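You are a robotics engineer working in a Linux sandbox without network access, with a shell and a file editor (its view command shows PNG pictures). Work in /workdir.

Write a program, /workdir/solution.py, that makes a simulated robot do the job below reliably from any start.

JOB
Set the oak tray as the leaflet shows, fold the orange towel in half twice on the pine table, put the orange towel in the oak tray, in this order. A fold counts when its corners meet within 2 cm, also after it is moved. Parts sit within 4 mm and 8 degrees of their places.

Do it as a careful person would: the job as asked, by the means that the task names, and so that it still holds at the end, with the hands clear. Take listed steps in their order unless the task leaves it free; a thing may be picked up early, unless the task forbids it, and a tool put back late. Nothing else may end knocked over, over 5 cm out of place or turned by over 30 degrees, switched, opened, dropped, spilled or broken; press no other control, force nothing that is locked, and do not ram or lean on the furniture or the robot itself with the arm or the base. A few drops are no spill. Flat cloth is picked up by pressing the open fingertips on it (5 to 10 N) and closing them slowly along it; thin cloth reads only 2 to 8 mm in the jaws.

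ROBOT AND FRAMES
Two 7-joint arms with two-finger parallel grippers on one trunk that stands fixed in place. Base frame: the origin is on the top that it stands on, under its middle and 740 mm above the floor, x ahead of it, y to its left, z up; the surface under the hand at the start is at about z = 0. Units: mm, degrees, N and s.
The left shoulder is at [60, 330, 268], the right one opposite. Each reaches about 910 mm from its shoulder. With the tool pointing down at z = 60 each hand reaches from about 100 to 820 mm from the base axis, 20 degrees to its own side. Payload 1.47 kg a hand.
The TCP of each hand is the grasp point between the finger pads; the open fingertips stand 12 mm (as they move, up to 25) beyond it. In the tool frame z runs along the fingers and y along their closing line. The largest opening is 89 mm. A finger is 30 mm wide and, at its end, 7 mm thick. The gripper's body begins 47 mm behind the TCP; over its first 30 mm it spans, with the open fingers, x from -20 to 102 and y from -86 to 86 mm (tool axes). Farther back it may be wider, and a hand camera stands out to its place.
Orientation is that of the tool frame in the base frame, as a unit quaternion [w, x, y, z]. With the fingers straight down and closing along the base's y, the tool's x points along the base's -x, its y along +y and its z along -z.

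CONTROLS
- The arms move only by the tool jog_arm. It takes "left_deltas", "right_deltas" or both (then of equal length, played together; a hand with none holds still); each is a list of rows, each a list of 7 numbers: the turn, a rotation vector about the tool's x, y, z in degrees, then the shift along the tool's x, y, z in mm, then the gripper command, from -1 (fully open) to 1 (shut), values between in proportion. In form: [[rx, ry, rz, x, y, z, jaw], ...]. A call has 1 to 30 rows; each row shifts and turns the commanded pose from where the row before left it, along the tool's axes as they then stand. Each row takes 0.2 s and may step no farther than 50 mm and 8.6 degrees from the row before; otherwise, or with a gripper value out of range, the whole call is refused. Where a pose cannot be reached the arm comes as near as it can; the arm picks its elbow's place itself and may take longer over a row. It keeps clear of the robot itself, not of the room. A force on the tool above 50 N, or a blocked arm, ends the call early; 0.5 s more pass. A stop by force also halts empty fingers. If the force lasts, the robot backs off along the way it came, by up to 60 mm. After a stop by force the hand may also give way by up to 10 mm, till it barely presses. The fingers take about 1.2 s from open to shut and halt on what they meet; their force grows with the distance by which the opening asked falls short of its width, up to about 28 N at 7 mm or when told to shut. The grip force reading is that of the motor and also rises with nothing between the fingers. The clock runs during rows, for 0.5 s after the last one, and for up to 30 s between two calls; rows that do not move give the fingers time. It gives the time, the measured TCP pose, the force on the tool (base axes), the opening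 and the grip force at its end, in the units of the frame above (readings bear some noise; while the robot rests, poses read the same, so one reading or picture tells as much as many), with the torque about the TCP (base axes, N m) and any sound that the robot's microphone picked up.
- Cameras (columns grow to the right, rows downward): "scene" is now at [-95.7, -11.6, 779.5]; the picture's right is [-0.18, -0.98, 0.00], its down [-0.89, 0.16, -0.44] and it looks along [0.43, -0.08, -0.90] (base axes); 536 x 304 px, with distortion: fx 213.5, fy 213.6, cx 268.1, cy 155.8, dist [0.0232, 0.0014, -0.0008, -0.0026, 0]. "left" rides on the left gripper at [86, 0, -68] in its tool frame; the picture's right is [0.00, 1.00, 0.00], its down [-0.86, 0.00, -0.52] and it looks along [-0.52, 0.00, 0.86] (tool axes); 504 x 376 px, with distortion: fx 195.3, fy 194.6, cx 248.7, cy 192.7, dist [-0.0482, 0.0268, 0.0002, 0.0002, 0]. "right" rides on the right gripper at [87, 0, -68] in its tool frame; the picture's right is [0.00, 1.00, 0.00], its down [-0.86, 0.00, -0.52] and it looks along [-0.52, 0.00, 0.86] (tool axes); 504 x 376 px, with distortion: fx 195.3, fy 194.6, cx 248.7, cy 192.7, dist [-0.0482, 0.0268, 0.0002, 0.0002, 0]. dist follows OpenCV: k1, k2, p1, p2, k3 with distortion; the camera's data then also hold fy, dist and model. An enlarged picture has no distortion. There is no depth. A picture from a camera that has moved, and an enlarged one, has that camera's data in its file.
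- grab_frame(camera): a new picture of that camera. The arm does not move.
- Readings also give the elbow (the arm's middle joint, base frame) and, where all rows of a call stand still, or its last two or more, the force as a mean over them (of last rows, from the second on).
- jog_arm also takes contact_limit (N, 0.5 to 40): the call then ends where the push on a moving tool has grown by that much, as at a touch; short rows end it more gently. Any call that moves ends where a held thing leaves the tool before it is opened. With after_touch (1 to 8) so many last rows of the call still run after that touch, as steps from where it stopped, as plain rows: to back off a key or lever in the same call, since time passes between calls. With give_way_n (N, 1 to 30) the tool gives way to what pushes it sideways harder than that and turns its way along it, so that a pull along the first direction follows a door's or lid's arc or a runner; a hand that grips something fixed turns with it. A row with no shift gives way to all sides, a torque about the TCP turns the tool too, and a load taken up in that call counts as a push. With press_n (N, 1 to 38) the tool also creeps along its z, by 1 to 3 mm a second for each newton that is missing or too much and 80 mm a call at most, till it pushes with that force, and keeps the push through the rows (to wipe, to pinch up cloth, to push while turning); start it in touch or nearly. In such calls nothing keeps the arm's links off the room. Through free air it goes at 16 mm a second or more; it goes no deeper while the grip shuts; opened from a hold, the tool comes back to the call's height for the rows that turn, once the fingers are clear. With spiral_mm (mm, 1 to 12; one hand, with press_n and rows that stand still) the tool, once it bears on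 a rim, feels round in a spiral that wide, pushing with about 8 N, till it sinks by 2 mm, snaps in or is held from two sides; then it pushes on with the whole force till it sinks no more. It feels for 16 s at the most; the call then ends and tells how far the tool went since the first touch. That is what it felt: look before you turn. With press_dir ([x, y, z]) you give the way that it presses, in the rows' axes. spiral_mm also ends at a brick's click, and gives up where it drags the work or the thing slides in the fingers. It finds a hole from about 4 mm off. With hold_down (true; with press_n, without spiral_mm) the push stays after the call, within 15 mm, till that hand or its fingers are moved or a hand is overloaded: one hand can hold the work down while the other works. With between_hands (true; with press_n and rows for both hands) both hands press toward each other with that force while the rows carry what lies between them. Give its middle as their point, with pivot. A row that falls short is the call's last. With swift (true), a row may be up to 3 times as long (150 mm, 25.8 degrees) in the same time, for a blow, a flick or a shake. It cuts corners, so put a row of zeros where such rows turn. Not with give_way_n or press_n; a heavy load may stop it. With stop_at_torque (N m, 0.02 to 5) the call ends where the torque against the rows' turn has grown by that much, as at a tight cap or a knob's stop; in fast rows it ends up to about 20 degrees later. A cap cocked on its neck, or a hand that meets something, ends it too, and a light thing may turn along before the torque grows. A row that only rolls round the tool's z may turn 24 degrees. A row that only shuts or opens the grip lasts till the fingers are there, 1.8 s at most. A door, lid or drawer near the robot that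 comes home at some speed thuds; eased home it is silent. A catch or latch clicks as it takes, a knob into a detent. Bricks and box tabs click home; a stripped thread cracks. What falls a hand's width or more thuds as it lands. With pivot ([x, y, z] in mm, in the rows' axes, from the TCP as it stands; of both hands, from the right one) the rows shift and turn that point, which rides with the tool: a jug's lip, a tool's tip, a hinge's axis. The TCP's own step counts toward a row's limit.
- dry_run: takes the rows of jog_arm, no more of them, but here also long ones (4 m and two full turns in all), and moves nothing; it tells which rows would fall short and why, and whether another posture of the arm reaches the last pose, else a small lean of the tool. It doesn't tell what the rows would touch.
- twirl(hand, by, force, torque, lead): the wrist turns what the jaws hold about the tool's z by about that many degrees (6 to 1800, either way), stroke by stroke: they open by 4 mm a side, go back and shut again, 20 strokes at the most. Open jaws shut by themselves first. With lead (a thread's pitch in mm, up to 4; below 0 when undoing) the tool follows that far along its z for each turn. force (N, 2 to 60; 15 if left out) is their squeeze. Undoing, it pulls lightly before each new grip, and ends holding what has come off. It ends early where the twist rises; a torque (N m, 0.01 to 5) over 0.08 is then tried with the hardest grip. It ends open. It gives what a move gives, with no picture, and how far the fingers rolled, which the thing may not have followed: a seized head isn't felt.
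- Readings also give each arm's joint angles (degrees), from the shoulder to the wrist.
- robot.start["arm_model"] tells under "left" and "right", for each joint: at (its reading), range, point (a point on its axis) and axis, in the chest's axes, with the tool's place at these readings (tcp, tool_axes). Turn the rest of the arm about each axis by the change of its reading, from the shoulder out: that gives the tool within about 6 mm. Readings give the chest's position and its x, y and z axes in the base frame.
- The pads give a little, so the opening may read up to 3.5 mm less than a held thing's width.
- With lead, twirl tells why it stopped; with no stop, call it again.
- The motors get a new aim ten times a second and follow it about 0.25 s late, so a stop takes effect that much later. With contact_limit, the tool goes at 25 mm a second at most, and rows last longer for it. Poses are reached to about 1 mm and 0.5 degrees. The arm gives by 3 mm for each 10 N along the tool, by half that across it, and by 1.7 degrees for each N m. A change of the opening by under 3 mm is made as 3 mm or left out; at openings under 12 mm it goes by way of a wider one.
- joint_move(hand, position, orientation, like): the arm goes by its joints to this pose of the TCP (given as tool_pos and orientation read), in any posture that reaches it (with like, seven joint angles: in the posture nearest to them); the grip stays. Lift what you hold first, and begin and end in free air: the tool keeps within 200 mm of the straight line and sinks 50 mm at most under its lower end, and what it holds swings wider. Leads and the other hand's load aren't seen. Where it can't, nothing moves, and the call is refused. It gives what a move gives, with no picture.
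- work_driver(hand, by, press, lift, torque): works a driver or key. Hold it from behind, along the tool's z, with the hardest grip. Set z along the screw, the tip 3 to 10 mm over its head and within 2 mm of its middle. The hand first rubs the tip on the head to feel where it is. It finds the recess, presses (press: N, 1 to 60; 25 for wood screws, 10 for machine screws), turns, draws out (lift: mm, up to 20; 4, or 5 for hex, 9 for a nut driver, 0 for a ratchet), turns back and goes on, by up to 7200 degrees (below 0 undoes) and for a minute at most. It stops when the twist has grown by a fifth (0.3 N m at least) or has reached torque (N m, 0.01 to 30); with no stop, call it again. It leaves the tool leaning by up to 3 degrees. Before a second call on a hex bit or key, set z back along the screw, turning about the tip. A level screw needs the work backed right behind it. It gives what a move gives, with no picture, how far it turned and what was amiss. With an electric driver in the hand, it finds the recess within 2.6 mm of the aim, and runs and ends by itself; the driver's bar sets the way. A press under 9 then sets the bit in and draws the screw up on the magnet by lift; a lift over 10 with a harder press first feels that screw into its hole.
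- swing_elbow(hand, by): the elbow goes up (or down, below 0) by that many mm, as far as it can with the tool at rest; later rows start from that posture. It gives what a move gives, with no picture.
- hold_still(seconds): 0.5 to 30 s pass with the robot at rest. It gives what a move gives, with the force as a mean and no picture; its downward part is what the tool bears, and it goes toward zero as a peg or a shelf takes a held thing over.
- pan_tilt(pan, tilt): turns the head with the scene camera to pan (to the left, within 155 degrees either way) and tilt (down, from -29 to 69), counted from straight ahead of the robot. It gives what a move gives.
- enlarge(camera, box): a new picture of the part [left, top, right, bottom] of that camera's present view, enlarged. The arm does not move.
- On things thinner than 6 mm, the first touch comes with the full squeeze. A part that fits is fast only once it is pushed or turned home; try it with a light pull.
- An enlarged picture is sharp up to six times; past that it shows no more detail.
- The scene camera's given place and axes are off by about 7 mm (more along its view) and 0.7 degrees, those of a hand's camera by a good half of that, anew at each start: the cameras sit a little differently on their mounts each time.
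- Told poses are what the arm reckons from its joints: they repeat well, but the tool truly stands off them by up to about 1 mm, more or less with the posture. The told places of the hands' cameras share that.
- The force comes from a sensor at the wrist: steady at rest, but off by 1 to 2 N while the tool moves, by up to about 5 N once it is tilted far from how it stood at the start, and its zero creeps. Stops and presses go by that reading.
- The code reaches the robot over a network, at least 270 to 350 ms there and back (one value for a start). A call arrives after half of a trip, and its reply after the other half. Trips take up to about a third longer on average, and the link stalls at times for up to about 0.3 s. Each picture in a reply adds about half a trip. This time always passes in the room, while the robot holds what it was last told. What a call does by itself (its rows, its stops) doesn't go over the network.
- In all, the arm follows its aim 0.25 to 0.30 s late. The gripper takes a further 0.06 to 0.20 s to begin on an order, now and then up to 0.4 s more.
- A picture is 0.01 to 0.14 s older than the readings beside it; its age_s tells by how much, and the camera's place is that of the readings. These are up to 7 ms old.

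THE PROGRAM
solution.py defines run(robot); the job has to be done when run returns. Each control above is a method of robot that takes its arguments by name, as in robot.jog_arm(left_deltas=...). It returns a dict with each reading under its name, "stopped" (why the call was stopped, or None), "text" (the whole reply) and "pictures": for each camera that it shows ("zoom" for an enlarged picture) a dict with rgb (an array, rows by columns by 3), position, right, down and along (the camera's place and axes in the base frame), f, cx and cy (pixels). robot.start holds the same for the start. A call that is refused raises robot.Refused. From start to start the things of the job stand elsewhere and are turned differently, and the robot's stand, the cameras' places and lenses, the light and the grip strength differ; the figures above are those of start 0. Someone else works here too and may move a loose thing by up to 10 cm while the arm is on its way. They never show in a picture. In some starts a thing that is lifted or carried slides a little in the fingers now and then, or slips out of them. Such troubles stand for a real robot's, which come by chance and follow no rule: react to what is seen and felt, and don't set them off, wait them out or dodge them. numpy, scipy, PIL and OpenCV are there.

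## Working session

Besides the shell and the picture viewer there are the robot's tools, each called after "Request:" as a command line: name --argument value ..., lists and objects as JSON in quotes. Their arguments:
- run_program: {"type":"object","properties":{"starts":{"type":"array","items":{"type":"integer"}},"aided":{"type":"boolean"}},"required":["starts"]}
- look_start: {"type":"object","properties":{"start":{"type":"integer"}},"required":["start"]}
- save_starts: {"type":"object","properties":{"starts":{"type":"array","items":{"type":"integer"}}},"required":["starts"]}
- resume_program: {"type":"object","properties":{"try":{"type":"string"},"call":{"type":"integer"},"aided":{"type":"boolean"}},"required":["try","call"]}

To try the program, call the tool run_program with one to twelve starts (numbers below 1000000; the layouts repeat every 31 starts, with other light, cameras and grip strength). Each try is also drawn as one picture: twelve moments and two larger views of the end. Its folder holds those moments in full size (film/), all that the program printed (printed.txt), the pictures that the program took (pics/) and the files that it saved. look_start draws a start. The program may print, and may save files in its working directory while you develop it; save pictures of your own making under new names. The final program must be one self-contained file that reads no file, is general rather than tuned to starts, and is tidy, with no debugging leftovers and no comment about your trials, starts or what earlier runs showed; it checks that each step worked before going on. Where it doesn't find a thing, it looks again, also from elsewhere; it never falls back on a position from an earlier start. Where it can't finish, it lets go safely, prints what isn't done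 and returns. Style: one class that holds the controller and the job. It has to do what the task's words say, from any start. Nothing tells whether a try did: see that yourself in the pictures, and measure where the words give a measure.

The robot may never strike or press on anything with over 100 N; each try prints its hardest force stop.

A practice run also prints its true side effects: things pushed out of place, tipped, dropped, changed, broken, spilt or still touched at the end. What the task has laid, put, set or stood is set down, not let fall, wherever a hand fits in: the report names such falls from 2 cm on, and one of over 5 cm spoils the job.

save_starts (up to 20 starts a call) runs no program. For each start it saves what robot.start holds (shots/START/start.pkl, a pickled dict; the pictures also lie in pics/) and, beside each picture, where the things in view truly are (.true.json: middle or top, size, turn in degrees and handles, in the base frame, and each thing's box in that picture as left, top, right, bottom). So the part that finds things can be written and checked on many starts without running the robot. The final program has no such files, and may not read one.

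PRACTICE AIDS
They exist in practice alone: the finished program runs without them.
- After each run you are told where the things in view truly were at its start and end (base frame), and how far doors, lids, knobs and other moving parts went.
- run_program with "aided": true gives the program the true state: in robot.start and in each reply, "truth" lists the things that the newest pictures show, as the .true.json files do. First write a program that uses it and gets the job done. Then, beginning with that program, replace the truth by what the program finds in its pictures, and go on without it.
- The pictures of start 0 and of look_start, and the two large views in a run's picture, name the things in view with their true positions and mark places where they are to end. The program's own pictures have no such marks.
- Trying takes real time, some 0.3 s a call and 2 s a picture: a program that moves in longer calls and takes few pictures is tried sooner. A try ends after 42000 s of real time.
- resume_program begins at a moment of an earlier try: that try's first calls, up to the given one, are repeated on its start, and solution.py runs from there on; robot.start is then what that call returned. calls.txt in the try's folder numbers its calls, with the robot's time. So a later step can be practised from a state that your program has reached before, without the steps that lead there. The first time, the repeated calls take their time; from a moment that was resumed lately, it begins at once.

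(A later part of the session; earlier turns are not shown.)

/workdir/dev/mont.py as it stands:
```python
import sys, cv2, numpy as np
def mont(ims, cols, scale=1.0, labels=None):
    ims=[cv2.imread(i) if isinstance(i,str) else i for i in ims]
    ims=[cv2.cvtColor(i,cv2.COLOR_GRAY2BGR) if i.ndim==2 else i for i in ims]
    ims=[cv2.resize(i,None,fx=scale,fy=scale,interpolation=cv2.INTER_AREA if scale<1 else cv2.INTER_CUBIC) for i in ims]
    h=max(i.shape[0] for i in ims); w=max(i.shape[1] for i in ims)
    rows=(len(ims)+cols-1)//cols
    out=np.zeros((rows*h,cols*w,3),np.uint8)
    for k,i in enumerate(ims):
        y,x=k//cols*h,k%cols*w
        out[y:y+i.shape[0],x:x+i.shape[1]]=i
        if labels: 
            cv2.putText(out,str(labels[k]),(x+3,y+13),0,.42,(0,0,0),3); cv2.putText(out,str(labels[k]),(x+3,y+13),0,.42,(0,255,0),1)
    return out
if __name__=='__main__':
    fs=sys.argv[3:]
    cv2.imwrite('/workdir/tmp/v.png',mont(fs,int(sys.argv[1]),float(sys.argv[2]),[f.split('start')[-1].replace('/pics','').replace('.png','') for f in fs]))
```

View /workdir/tmp/v.png

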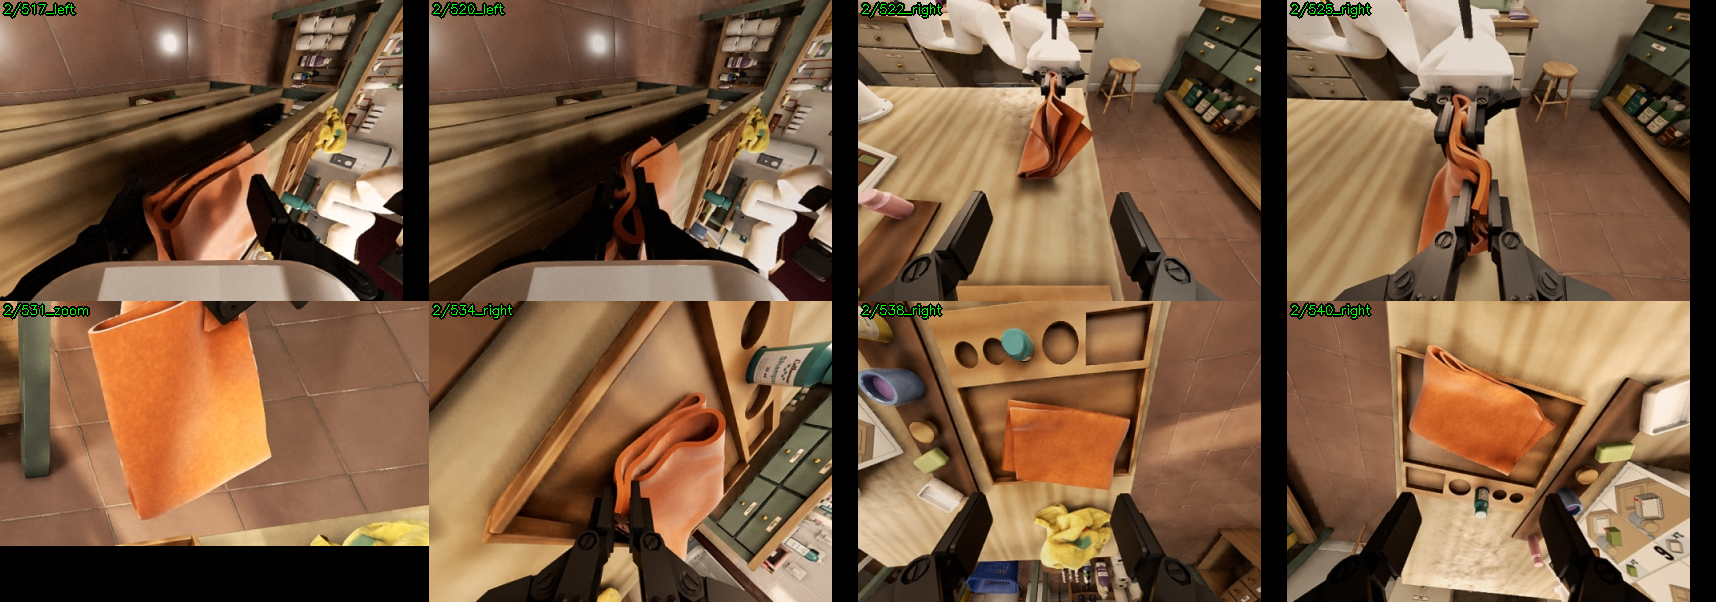

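```bash
cd /workdir; wc -l src/*.py dev/m_x.py; cat src/0_geometry.py; cat dev/mk.sh dev/x.sh dev/xv.sh
```

```text
  149 src/0_geometry.py
  333 src/1_vision.py
   62 src/2_cloth.py
   88 src/3_arm.py
  284 src/4_control.py
  243 src/5_tray.py
  250 src/6_towel.py
   46 dev/m_x.py
 1455 total
"""Sets the oak tray as the leaflet shows, folds the orange towel twice and lays it in the tray.

Lengths are mm, angles degrees. A pose is a pair (position, axes) in the base frame.
"""
import contextlib
import itertools

import cv2
import numpy as np
from scipy.ndimage import gaussian_filter1d, minimum_filter1d
from scipy.optimize import least_squares
from scipy.signal import correlate
from scipy.spatial import KDTree
from scipy.spatial.transform import Rotation

SHOULDER = {"left": np.array([60.0, 330.0, 268.0]), "right": np.array([60.0, -330.0, 268.0])}
SIDE = {"left": -1, "right": 1}
FULL_OPEN = 88.8
FAR_EDGE, TOWEL = 730, (395, 275)
AHEAD, LEFT, UP = np.eye(3)


class Setback(Exception):
    """A step did not work; it may be tried again."""


# ---------------------------------------------------------------- geometry

def other(hand):
    return "left" if hand == "right" else "right"


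def rot(vector):
    return Rotation.from_rotvec(vector, degrees=True).as_matrix()


def rotvec(matrix):
    return Rotation.from_matrix(matrix).as_rotvec(degrees=True)


def norm(v):
    return np.linalg.norm(v, axis=-1)


def unit(v):
    return np.asarray(v, float) / np.maximum(norm(v), 1e-9)[..., None]


def bearing(v):
    return float(np.degrees(np.arctan2(v[1], v[0])))


def toward(angle):
    return np.array([np.cos(np.radians(angle)), np.sin(np.radians(angle)), 0.0])


def angle_between(a, b):
    return np.degrees(np.arccos(np.clip((unit(a) * unit(b)).sum(-1), -1, 1)))


def swing(a, b):
    """The shortest rotation vector that takes direction a to b."""
    return unit(np.cross(a, b)) * angle_between(a, b)


def wrap(angle, period=360):
    return (angle + period / 2) % period - period / 2


def at(p, z):
    return np.array([p[0], p[1], z], float)


def placed(pose, points):
    return pose[0] + np.asarray(points, float) @ pose[1].T


def within(pose, points):
    return (np.asarray(points, float) - pose[0]) @ pose[1]


def compose(outer, inner):
    return placed(outer, inner[0]), outer[1] @ inner[1]


def inverse(pose):
    return -pose[0] @ pose[1], pose[1].T


def raised(pose, by):
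    return pose[0] + by * UP, pose[1]


def attitude(heading, lean=0.0, lean_to=0.0):
    """Tool axes with the camera side at `heading` and the fingers leaning from straight down toward `lean_to`."""
    return rot(np.cross(toward(lean_to), UP) * lean) @ rot(UP * heading) @ np.diag([1.0, -1.0, -1.0])


def split(axes):
    """The heading of tool axes and their lean as a rotation vector."""
    lean = swing(-UP, axes[:, 2])
    return bearing(rot(-lean) @ axes[:, 0]), lean


def tip_length(width):
    """How far the fingertips stand beyond the TCP at this opening."""
    return float(np.interp(width, [0, 20, 30, 40, 50, 70, FULL_OPEN], [24.5, 25.1, 24.8, 24.1, 22.7, 18.6, 12.1]))


def spot(point, axes, z):
    """The pose that puts the shut fingertips over `point`, their lowest edge at height z."""
    return at(point, z + 10 * abs(axes[2, 0]) + 4 * abs(axes[2, 1])) - 25 * axes[:, 2], axes


def ring(z, x, y=None, corner=None):
    """A circle of radius x, or a rounded rectangle with half sides x and y, at height z."""
    y, corner = (x, x) if y is None else (y, corner)
    angles = np.radians(np.arange(5, 360, 10))
    c, s = np.cos(angles), np.sin(angles)
    return np.c_[np.sign(c) * (x - corner) + corner * c, np.sign(s) * (y - corner) + corner * s, np.full(36, z)]


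def along_loop(loop, count):
    """Evenly spaced points round a closed polygon, and its direction at each."""
    sides = np.roll(loop, -1, 0) - loop
    ends = np.cumsum(norm(sides))
    marks = (np.arange(count) + 0.5) * ends[-1] / count
    i = np.searchsorted(ends, marks)
    return loop[i] + sides[i] - unit(sides[i]) * (ends[i] - marks)[:, None], unit(sides[i])


def hand_pieces(width):
    """Convex pieces of the fingers and the gripper's body, in tool axes."""
    tip, half = tip_length(width), width / 2
    pad = [(x, half + y, tip - back) for back, wide, thick in ((0, 10, 7), (30, 15, 14))
           for x in (-wide, wide) for y in (0, thick)]
    link = pad[4:] + [(x, y, -47) for x in (-17, 17) for y in (0.7 * half, 0.5 * half + 64)]
    body = list(itertools.product((-20, 40), (-60, 60), (-47, -77)))
    return [np.array(piece) * [1, side, 1] for piece in (pad, link) for side in (1, -1)] + [np.array(body, float)]


def hand_cloud(width):
    """Points spread through the fingers, the gripper's body, the camera and the wrist, in tool axes."""
    rest = [((40, 102), (-22, 22), (-47, -95)), ((-42, 42), (-42, 42), (-105, -200))]
    pieces = hand_pieces(width) + [np.array(list(itertools.product(*spans))) for spans in rest]
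    return np.concatenate([np.linspace(a, b, 4) for piece in pieces for a, b in itertools.combinations(piece, 2)])


SIDEWAYS = attitude(80, 75, 80)
#!/bin/bash
# mk.sh MAIN [RUN N] : dev build = src + trace + main (+ the job's state at my call number N of RUN, for boot())
cd /workdir; rm -f tmp/v.png; cat src/[0-8]*.py dev/trace.py dev/$1.py > solution.py
python3 - $2 $3 >> solution.py <<'P'
import sys,pickle,zlib,base64
st=None
if len(sys.argv)>2:
    f=open(f'runs/{sys.argv[1]}/states.pkl','rb')
    while True:
        try: n,s=pickle.load(f)
        except EOFError: break
        if n>int(sys.argv[2]): break
    st=base64.b64encode(zlib.compress(pickle.dumps(s)))
print('_STATE=',st)
P
python3 -m py_compile solution.py
#!/bin/bash
# x.sh RUN N 'dict'
cd /workdir; dev/mk.sh m_x $1 $2; echo "V=$3" >> solution.py
#!/bin/bash
cd /workdir; dev/xs.sh; date; d=$(ls -d runs/* | tail -1); python3 dev/mont.py 4 .8 $(ls $d/pics/*.png | grep -v scene | tail -${1:-8})
```

```bash
cd /workdir; cat src/6_towel.py; cat dev/m_x.py
```

```text
    # ------------------------------------------------------------ handling the towel

    def lane(self):
        """The y from which the table is free for the towel, to the left of the tray."""
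        return placed(self.where["tray"], SHAPES["tray"].points)[:, 1].max() + 62

    def look_down(self, hand, middle, z):
        """Two views of a spot, from opposite sides."""
        out = bearing(middle - SHOULDER[hand]) / 2
        headings = sorted((out - 80, out + 80), key=lambda heading: abs(heading - self.here(hand)[3]))
        path = [(at(middle, z) + 0.1 * z * toward(heading), attitude(heading)) for heading in headings]
        self.rise(hand, 150)
        self.opening[hand] = FULL_OPEN
        self.ready(hand, path)
        views = [self.look(hand)]
        self.move(hand, path[1])
        return views + [self.look(hand)]

    def see_towel(self, aside, height, z=300):
        """The outline of the towel, seen from above its middle; that is expected so far aside in the lane."""
        self.park("right")
        lane = self.lane()
        for middle in ((565, lane + aside, 0), (520, lane + 80, 0), (520, lane + 380, 0)):
            with contextlib.suppress(Setback):
                for _ in range(2):
                    over = np.clip(middle, [430, lane + 60, 0], [620, 450, 0])
                    outline = Outline(self.look_down("left", over, z), height, self.bare_table())
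                    self.cloth, middle = outline.inside, outline.middle
                    if norm(middle - over) < 110:
                        break
                return outline
        raise Setback("the towel is not to be found")

    def pinch(self, spots, width, least, then):
        """Presses the open fingertips on the cloth at each hand's point and heading, shuts them and lifts a little."""
        poses = {}
        for hand, (point, heading) in spots.items():
            self.rise(hand, 100)
            self.opening[hand] = width
            leaning = [spot(point, attitude(heading, lean, heading), 0) for lean in (0, 12, -12, 24, -24)]
            paths = [[raised(pose, 90), pose, raised(pose, 90), *then[hand]] for pose in leaning]
            path = max(paths, key=lambda path: min(self.plan(hand, path)[0], 6))
            self.ready(hand, path)
            poses[hand] = path[1]
        self.follow({hand: [raised(pose, spots[hand][0][2] + 1)] for hand, pose in poses.items()}, step=30)
        jaws = np.r_[[self.jaw(hand)] * 5, np.linspace(self.jaw(hand), 1, 7)]
        self.call("jog_arm", **{hand + "_deltas": [[0] * 6 + [jaw] for jaw in jaws.tolist()] for hand in spots}, press_n=6)
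        self.grip(spots, 0)
        self.follow({hand: [raised(pose, 25)] for hand, pose in poses.items()}, step=15)
        if min(map(self.width, spots)) < least:
            raise Setback("the jaws did not get the towel")

    def sweep(self, hand, y, heading, stops):
        """A path of the fingertips by x, height and lean; the right hand, which reaches across, leans more."""
        share, lean_to = (1, 33) if hand == "right" else (0.75, 0)
        return [spot([x, y], attitude(heading * SIDE[hand], share * lean, lean_to), z) for x, z, lean in stops]

    def over_edge(self, hand, y, heading, drop, end):
        """The way out over the table's far edge with a hanging cloth, down, and back, which draws it out flat."""
        return self.sweep(hand, y, heading, ((FAR_EDGE - 90, drop + 50, 42), (FAR_EDGE + 20, drop + 20, 47),
                                             (FAR_EDGE + 22, 50, 47), (FAR_EDGE - 50, 20, 42), (end, 10, 22)))

    def leave(self, hands, width):
        """Lets go of a cloth that was drawn toward the robot, and backs away from it."""
        self.grip(hands, width)
        paths = {}
        for hand in hands:
            position, axes = self.pose(hand)
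            paths[hand] = [(position + [-12, -6 * SIDE[hand] * (len(hands) - 1), 18], axes), (position + [20, 0, 130], axes)]
        self.follow(paths)

    def see_tail(self, near):
        """The lowest corner of the hanging towel, by the right hand from the side."""
        views = []
        for aside in (70, -35):
            position = at(near + aside * SIDEWAYS[:, 1] - 150 * SIDEWAYS[:, 2], max(near[2], 150))
            self.move("right", (position, SIDEWAYS))
            views.append(self.look("right"))
        tail, miss = lowest_corner(views)
        if miss > 20 or norm((tail - near)[:2]) > 150 or not 70 < tail[2] < 240:
            raise Setback("the towel does not hang by a corner")
        return tail

    def diagonal(self, span):
        """The way to lay the towel down by its diagonal: slantwise, so that the other corners trail behind."""
        stops = ((420, 228, 33), (450, 188, 33), (620, 112, 38), (700, 25, 42))
        return {hand: self.sweep(hand, -30 + 0.9 * apart, 70, [(430, 320, 33)]) + self.sweep(hand, self.lane() + apart, 70, stops)
                for hand, apart in (("left", span), ("right", 0))}

    def take_diagonal(self, outline):
        """Lifts the towel by a corner and catches the opposite one, which hangs lowest. Gives their distance."""
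        y, heading = self.lane(), -105
        top = np.array([535, max(y + 60, 40), 610])
        tail = at(top - [15, 50, 0], 150)
        point, inward, _ = min(outline.tips(), key=lambda tip: abs(tip[2] - 70) + 0.5 * tip[0] @ toward(30))
        self.pinch({"left": (at(point + 4 * toward(inward), 4), inward)}, 46, 1,
                   {"left": [(top, attitude(heading, 35, -20)), *self.diagonal(450)["left"]]})
        self.move("left", raised(self.pose("left"), 190), (top, attitude(heading, 35, -20)), step=40)
        self.opening["right"] = FULL_OPEN
        self.ready("right", [(at(tail - 150 * SIDEWAYS[:, 2], 190), SIDEWAYS), (tail, SIDEWAYS), self.diagonal(0)["right"][0]])
        for _ in range(7):
            near, tail = tail, self.see_tail(tail)
            held = placed(self.pose("left"), 20 * UP)
            side = wrap(bearing(tail - held) + 75)
            turn = np.clip(heading + np.clip(side, -25, 25) - side, -185, 10) - heading
            if abs(turn) > 25 and norm((tail - held)[:2]) > 30:
                heading += turn
                self.move("left", (top, attitude(heading, 35, -20)))
                self.call("hold_still", seconds=1)
                tail = at(held, 0) + rot(UP * turn) @ (tail - at(held, 0))
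            elif norm(tail - near) < 45:
                catch = tail + 6 * UP - 14 * SIDEWAYS[:, 2]
                self.move("right", (catch - 70 * SIDEWAYS[:, 2], SIDEWAYS), (catch, SIDEWAYS), step=25)
                self.grip(["right"], 0)
                if self.width("right") > 1:
                    return norm(held - tail)
                self.grip(["right"], FULL_OPEN)
                self.move("right", (catch - 100 * SIDEWAYS[:, 2], SIDEWAYS))
        raise Setback("the jaws did not get the hanging corner")

    def lay_diagonal(self, span):
        """Lays the towel down, folded along its diagonal. The right hand keeps its corner."""
        paths = self.diagonal(span)
        self.follow({hand: path[:1] for hand, path in paths.items()}, step=35)
        self.ready("right", paths["right"] + self.over_edge("right", self.lane(), 45, 280, 450), sway=50)
        self.ready("left", paths["left"], sway=50)
        self.follow({hand: path[1:] for hand, path in paths.items()}, step=25)
        self.move("left", raised(self.pose("left"), -15))
        self.grip(["left"], 50)
        position, axes = self.pose("left")
        self.move("left", (position + [0, 25, 30], axes), (position + [-20, 25, 110], axes))

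    def take_long_edge(self, span):
        """The left hand takes the corner that shares a long edge with the right's, and both draw the towel out."""
        expected = np.array([500, self.lane() + 0.67 * span, 0])
        outline = Outline(self.look_down("left", expected + 30 * AHEAD, 230), 4, self.bare_table())
        tips = [tip for tip in outline.tips() if norm(tip[0] - expected) < 100 and tip[2] < 112]
        if not tips:
            raise Setback("the towel's next corner does not show")
        point, inward, _ = min(tips, key=lambda tip: norm(tip[0] - expected))
        self.draw_flat({"left": (point, inward)})

    def draw_flat(self, corners):
        """Takes up the corners, pulls the long edge between the hands taut and draws the towel out flat."""
        y = self.lane()
        right, left = self.over_edge("right", y, 45, 280, 445), lambda far: self.over_edge("left", far, 45, 280, 445)
        self.pinch({hand: (at(point + 4 * toward(inward), 4), inward) for hand, (point, inward) in corners.items()}, 46, 1,
                   {"left": left(y + 390), "right": right})
        self.follow({"left": [raised(self.pose("left"), 70), left(y + 330)[0]],
                     "right": [raised(self.pose("right"), 75), right[0]]}, step=35)
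        self.ready("right", right, sway=60)
        self.move("left", left(y + 425)[0], contact_limit=3.5)
        far = placed(self.pose("left"), 25 * UP)[1] - 8
        if not -60 < far - y - TOWEL[0] < 15:
            raise Setback("the hands do not hold the ends of a long edge")
        self.follow({"left": left(far), "right": right}, step=25)
        self.leave(SIDE, 45)

    def spread(self):
        """Gets the towel to lie open and flat, and gives its outline."""
        on_top = True
        for _ in range(12):
            outline = self.see_towel(195, 4)
            frame, (length, breadth) = outline.frame(90)
            corners = {hand: tip[:2] for hand, side in SIDE.items() for tip in outline.tips()
                       if norm(tip[0] - placed(frame, [-side * length, breadth, 0])) < 25 and 80 < tip[2] < 105}
            if outline.area > 0.95 * np.prod(TOWEL) and outline.area > 0.92 * 4 * length * breadth:
                return outline
            try:
                if len(corners) == 2 and abs(2 * length - TOWEL[0]) < 20 and breadth > 0.4 * TOWEL[1] and not on_top:
                    on_top = True
                    self.draw_flat(corners)
                    continue
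                span = self.take_diagonal(outline)
                self.lay_diagonal(span)
                on_top = not on_top
                if not on_top:
                    self.take_long_edge(span)
            except Setback as setback:
                print(f"Trying again: {setback}")
            self.put_towel_down()
        raise Setback("the towel does not lie flat")

    def fold_lengthwise(self, outline):
        """Lifts the flat towel by the middles of its short edges, so that it folds, and draws it onto the table."""
        frame, (length, _) = outline.frame(90)
        ends = {hand: placed(frame, [-side * (length - 15), outline.section(frame, *sorted((-side * length, -side * 0.6 * length)))
                                     .mean() + self.B1, 4]) for hand, side in SIDE.items()}
        along, span = bearing(ends["left"] - ends["right"]), norm(ends["left"] - ends["right"])
        paths = {hand: self.over_edge(hand, self.lane() + 15 + (hand == "left") * (span + 4), 90, 140, 480) for hand in SIDE}
        self.pinch({hand: (ends[hand], along + 180 * (hand == "left")) for hand in SIDE}, 60, 1.5, paths)
        self.follow({hand: [raised(self.pose(hand), 70), *path] for hand, path in paths.items()}, step=25)
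        self.leave(SIDE, 40)

    def fold_across(self, outline):
        """Lifts the strip by its middle, so that it folds again, and draws it onto the table."""
        frame, (length, breadth) = outline.frame(90)
        across = frame[0], frame[1] @ rot(UP * -90)
        point = placed(across, [breadth - 55, outline.section(across, -0.8 * breadth, 0.8 * breadth).mean() + self.B2, 10])
        path = self.over_edge("left", self.lane() + 90, 90, 200, 490)
        self.pinch({"left": (point, bearing(across[1][:, 0]))}, 65, 6, {"left": path})
        self.move("left", raised(self.pose("left"), 200), *path, step=25)
        self.leave(["left"], 40)

    def into_bay(self, side):
        """The way to draw the folded towel along the tray's bay: over the table's far edge, or along the table."""
        tray = self.where["tray"]
        middle, back = placed(tray, BAY_MIDDLE), tray[1][:, 1] * np.sign(tray[1][:2, 1].sum())
        if back[0] > 0.7:
            far = max(FAR_EDGE + 30 - middle[0], 180)
            stops = [(50, 310, 35), (far, 250, 42), (far, 60, 42)]
        else:
            stops = [(390, 225, 42), (380, 200, 42), (240, 130, 40)]
        return [spot(middle + behind * back, attitude(bearing(back) + 90 * side, lean, bearing(back)), z)
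                for behind, z, lean in stops + [(120, 48, 35), (-40, 30, 28), (-88, 14, 22)]]

    def lay_in_tray(self, outline):
        """Takes the folded towel by its last fold, lifts it and draws it into the tray."""
        frame, (length, _) = outline.frame(0)
        side = 1 if abs(self.where["tray"][1][0, 1]) > 0.7 else -1
        point, heading = placed(frame, [12 - length, 0, 14]), bearing(frame[1][:, 0]) + 90 * side
        path = [spot(point + shift, attitude(heading, 28, 50), shift[2]) for shift in ([55, 0, 130], [70, -50, 280])]
        path += self.into_bay(side)
        self.park("left")
        self.pinch({"right": (point, heading)}, 60, 4, {"right": path})
        self.move("right", *path, step=25)
        self.grip(["right"], 38)
        position, axes = self.pose("right")
        self.move("right", (position - 60 * axes[:, 2], axes), (at(position, 200), axes), step=25)

    def out_of_tray(self):
        """Brings the towel back from the tray to the table."""
        middle = placed(self.where["tray"], BAY_MIDDLE)
        heading = wrap(bearing(self.where["tray"][1][:, 0]) - 45, 180) + 45
        path = [spot(middle, attitude(heading), 290), self.sweep("right", self.lane() + 60, 80, [(560, 290, 25)])[0]]
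        self.pinch({"right": (at(middle, 25), heading)}, 70, 1, {"right": path})
        self.move("right", *path, step=25)
        self.put_towel_down()

    def put_towel_down(self):
        """Lays down what the hands hold of the towel, so that a held corner stands out, and lets go."""
        hands, y = [hand for hand in SIDE if self.opening[hand] == 0], self.lane()
        holding = [hand for hand in hands if self.width(hand) > 1 and self.pose(hand)[0][2] > 70]
        stops = {"left": ((y + 220, 130), (y + 350, 12)), "right": ((y + 60, 130), (y + 30, 12))}
        if holding:
            self.follow({hand: [self.sweep(hand, at_y, 80, [(580, z, 25)])[0] for at_y, z in stops[hand]] for hand in holding},
                        step=30)
        if hands:
            self.leave(hands, 50)
_S['max']=6
def rel(j,tag,cam='scene'):
    if cam: j.look(cam)
    k=_corners()[_S['order']]; say('RESULT',tag,int(max(norm(a-b) for a in k for b in k)),int(max(norm((a-b)[:2]) for a in k for b in k)),(k-k.mean(0)).round().astype(int),k.mean(0).astype(int))
def zoom(j,p,r=170):
    v=j.look('scene'); c=v.project(np.array(p,float)); s=r*213/norm(p-v.pose[0]); j.call('enlarge',camera='scene',box=np.int32(np.clip(np.r_[c-s,c+s],0,[535,303]*2)).tolist())
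def draw2(j,end):
    return [spot([x,j.lane()+130],attitude(-90,l,0),z) for x,z,l in ((660,280,32),(775,255,38),(778,50,38),(690,20,32),(end,10,22))]
def jaws(along,lean,rise): return rot(UP*along)@rot(LEFT*-rise)@attitude(0,lean,90)
def tips_at(p,axes): return np.array(p,float)-25*axes[:,2],axes
@guarded
def run(robot):
    j=boot(robot); y=j.lane(); o=j.see_towel(195,8); k=_corners(); _S['order']=sorted(range(4),key=lambda i:(k[i,1]>k[:,1].mean(),k[i,2]*(1 if k[i,1]<k[:,1].mean() else -1)))
    frame,(length,breadth)=o.frame(90); across=frame[0],frame[1]@rot(UP*-90)
    mid=o.section(across,-.8*breadth,.8*breadth).mean(); far=-o.section(frame,-30,30)[0]
    point=placed(across,[far-V['d'],mid,10]); path=draw2(j,V['end'])
    j.pinch({'left':(point,bearing(across[1][:,0]))},65,6,{'left':path})
    j.move('left',raised(j.pose('left'),170),*path,step=25)
    j.grip(['left'],40); p,a=j.pose('left'); j.move('left',(p-50*a[:,2]-8*AHEAD,a),(at(p,170),a),step=25)
    o=j.see_towel(160,12,200); rel(j,'fold2',0)
    tip=min(o.tips(),key=lambda t:norm(t[0]-[720,y+80,0]))[0]; frame,(length,b)=o.frame(0)
    nose=placed(frame,[-length-11,0,0]); a=attitude(0)
    for _ in range(3):
        by=V['out']-tip[0]; say('tip',tip)
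        if by<4: break
        path=[spot(nose+d*AHEAD,a,z) for d,z in ((-15,90),(-15,-3),(by,-3),(by-15,0),(by-15,150))]; nose=nose+by*AHEAD
        j.opening['left']=70; j.ready('left',path); j.move('left',path[1],step=25); j.move('left',*path[2:4],step=6); j.move('left',path[4])
        o=Outline(j.look_down('left',np.array([650,y+150,0]),200),10,j.bare_table()); rel(j,'pushed',0); j.cloth=o.inside; tip=min(o.tips(),key=lambda t:norm(t[0]-[760,y+80,0]))[0]
    knob=min(o.tips(),key=lambda t:norm(t[0]-tip-[0,125,0]))[0]; say('knob',knob)
    A=lambda t:attitude(-90*t,45+43*t,-90); Y=knob[1]-V['e']; B=placed(j.where['tray'],BAY_MIDDLE)*[1,1,0]
    way=[tips_at([V['x'],Y+d,z],A(0)) for d,z in ((35,90),(35,V['z']),(0,V['z']))]
    up=[tips_at([x,Y,z],A(t)) for x,z,t in ((752,45,.3),(705,115,.7),(635,160,1))]
    H=attitude(90,70,90); C=np.array([635,Y-75,150.])
    lay=[tips_at(B+[x,-40,z],attitude(h,l,to)) for x,z,h,l,to in ((60,330,90,48,75),(190,280,95,50,50),(190,170,95,50,50),(110,90,115,45,45),(0,45,135,40,45),(-75,24,135,30,45))]
    j.opening['right']=FULL_OPEN; j.ready('right',[tips_at(C+[0,-100,30],H),tips_at(C,H),tips_at(C+[0,0,180],H),*lay],least=-10)
    j.opening['left']=V['w']; j.ready('left',way+up,least=-10)
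    j.move('left',*way[1:],contact_limit=4); j.look('left')
    j.call('jog_arm',left_deltas=[[0,0,0,*((8-V['z'])/7*UP@A(0)).tolist(),float(x)] for x in np.linspace(j.jaw('left'),1,7)]); j.grip(['left'],0); j.look('left'); rel(j,'gripped',0)
    if j.width('left')<5: return
    j.move('left',*up,step=20); j.look('right'); rel(j,'raised',0); K=_corners().mean(0); say('K-C',K-C)
    aim=tips_at(K+V['c']*H[:,2],H); j.move('right',(aim[0]-60*H[:,2],H),aim,step=20); j.grip(['right'],0); j.look('right'); rel(j,'taken',0)
    j.grip(['left'],70); p,a=j.pose('left'); j.move('left',(p+[0,60,40],a),(p+[0,120,120],a))
    j.move('right',tips_at(at(K,330),attitude(90,48,85)),lay[0],step=25); rel(j,'hang'); zoom(j,j.pose('right')[0]-100*UP)
    j.move('right',*lay[1:],step=20); rel(j,'laid'); j.look('right')
    j.grip(['right'],34); p,a=j.pose('right'); j.move('right',(p-35*a[:,2]-15*toward(45),a),(at(p,200),a),step=15)
    W=j.look_down('right',placed(j.where['tray'],BAY_MIDDLE),200); Outline(W,22,norm(Outline.SPOTS-j.where['tray'][0])<260,.72); rel(j,'end',0)
```

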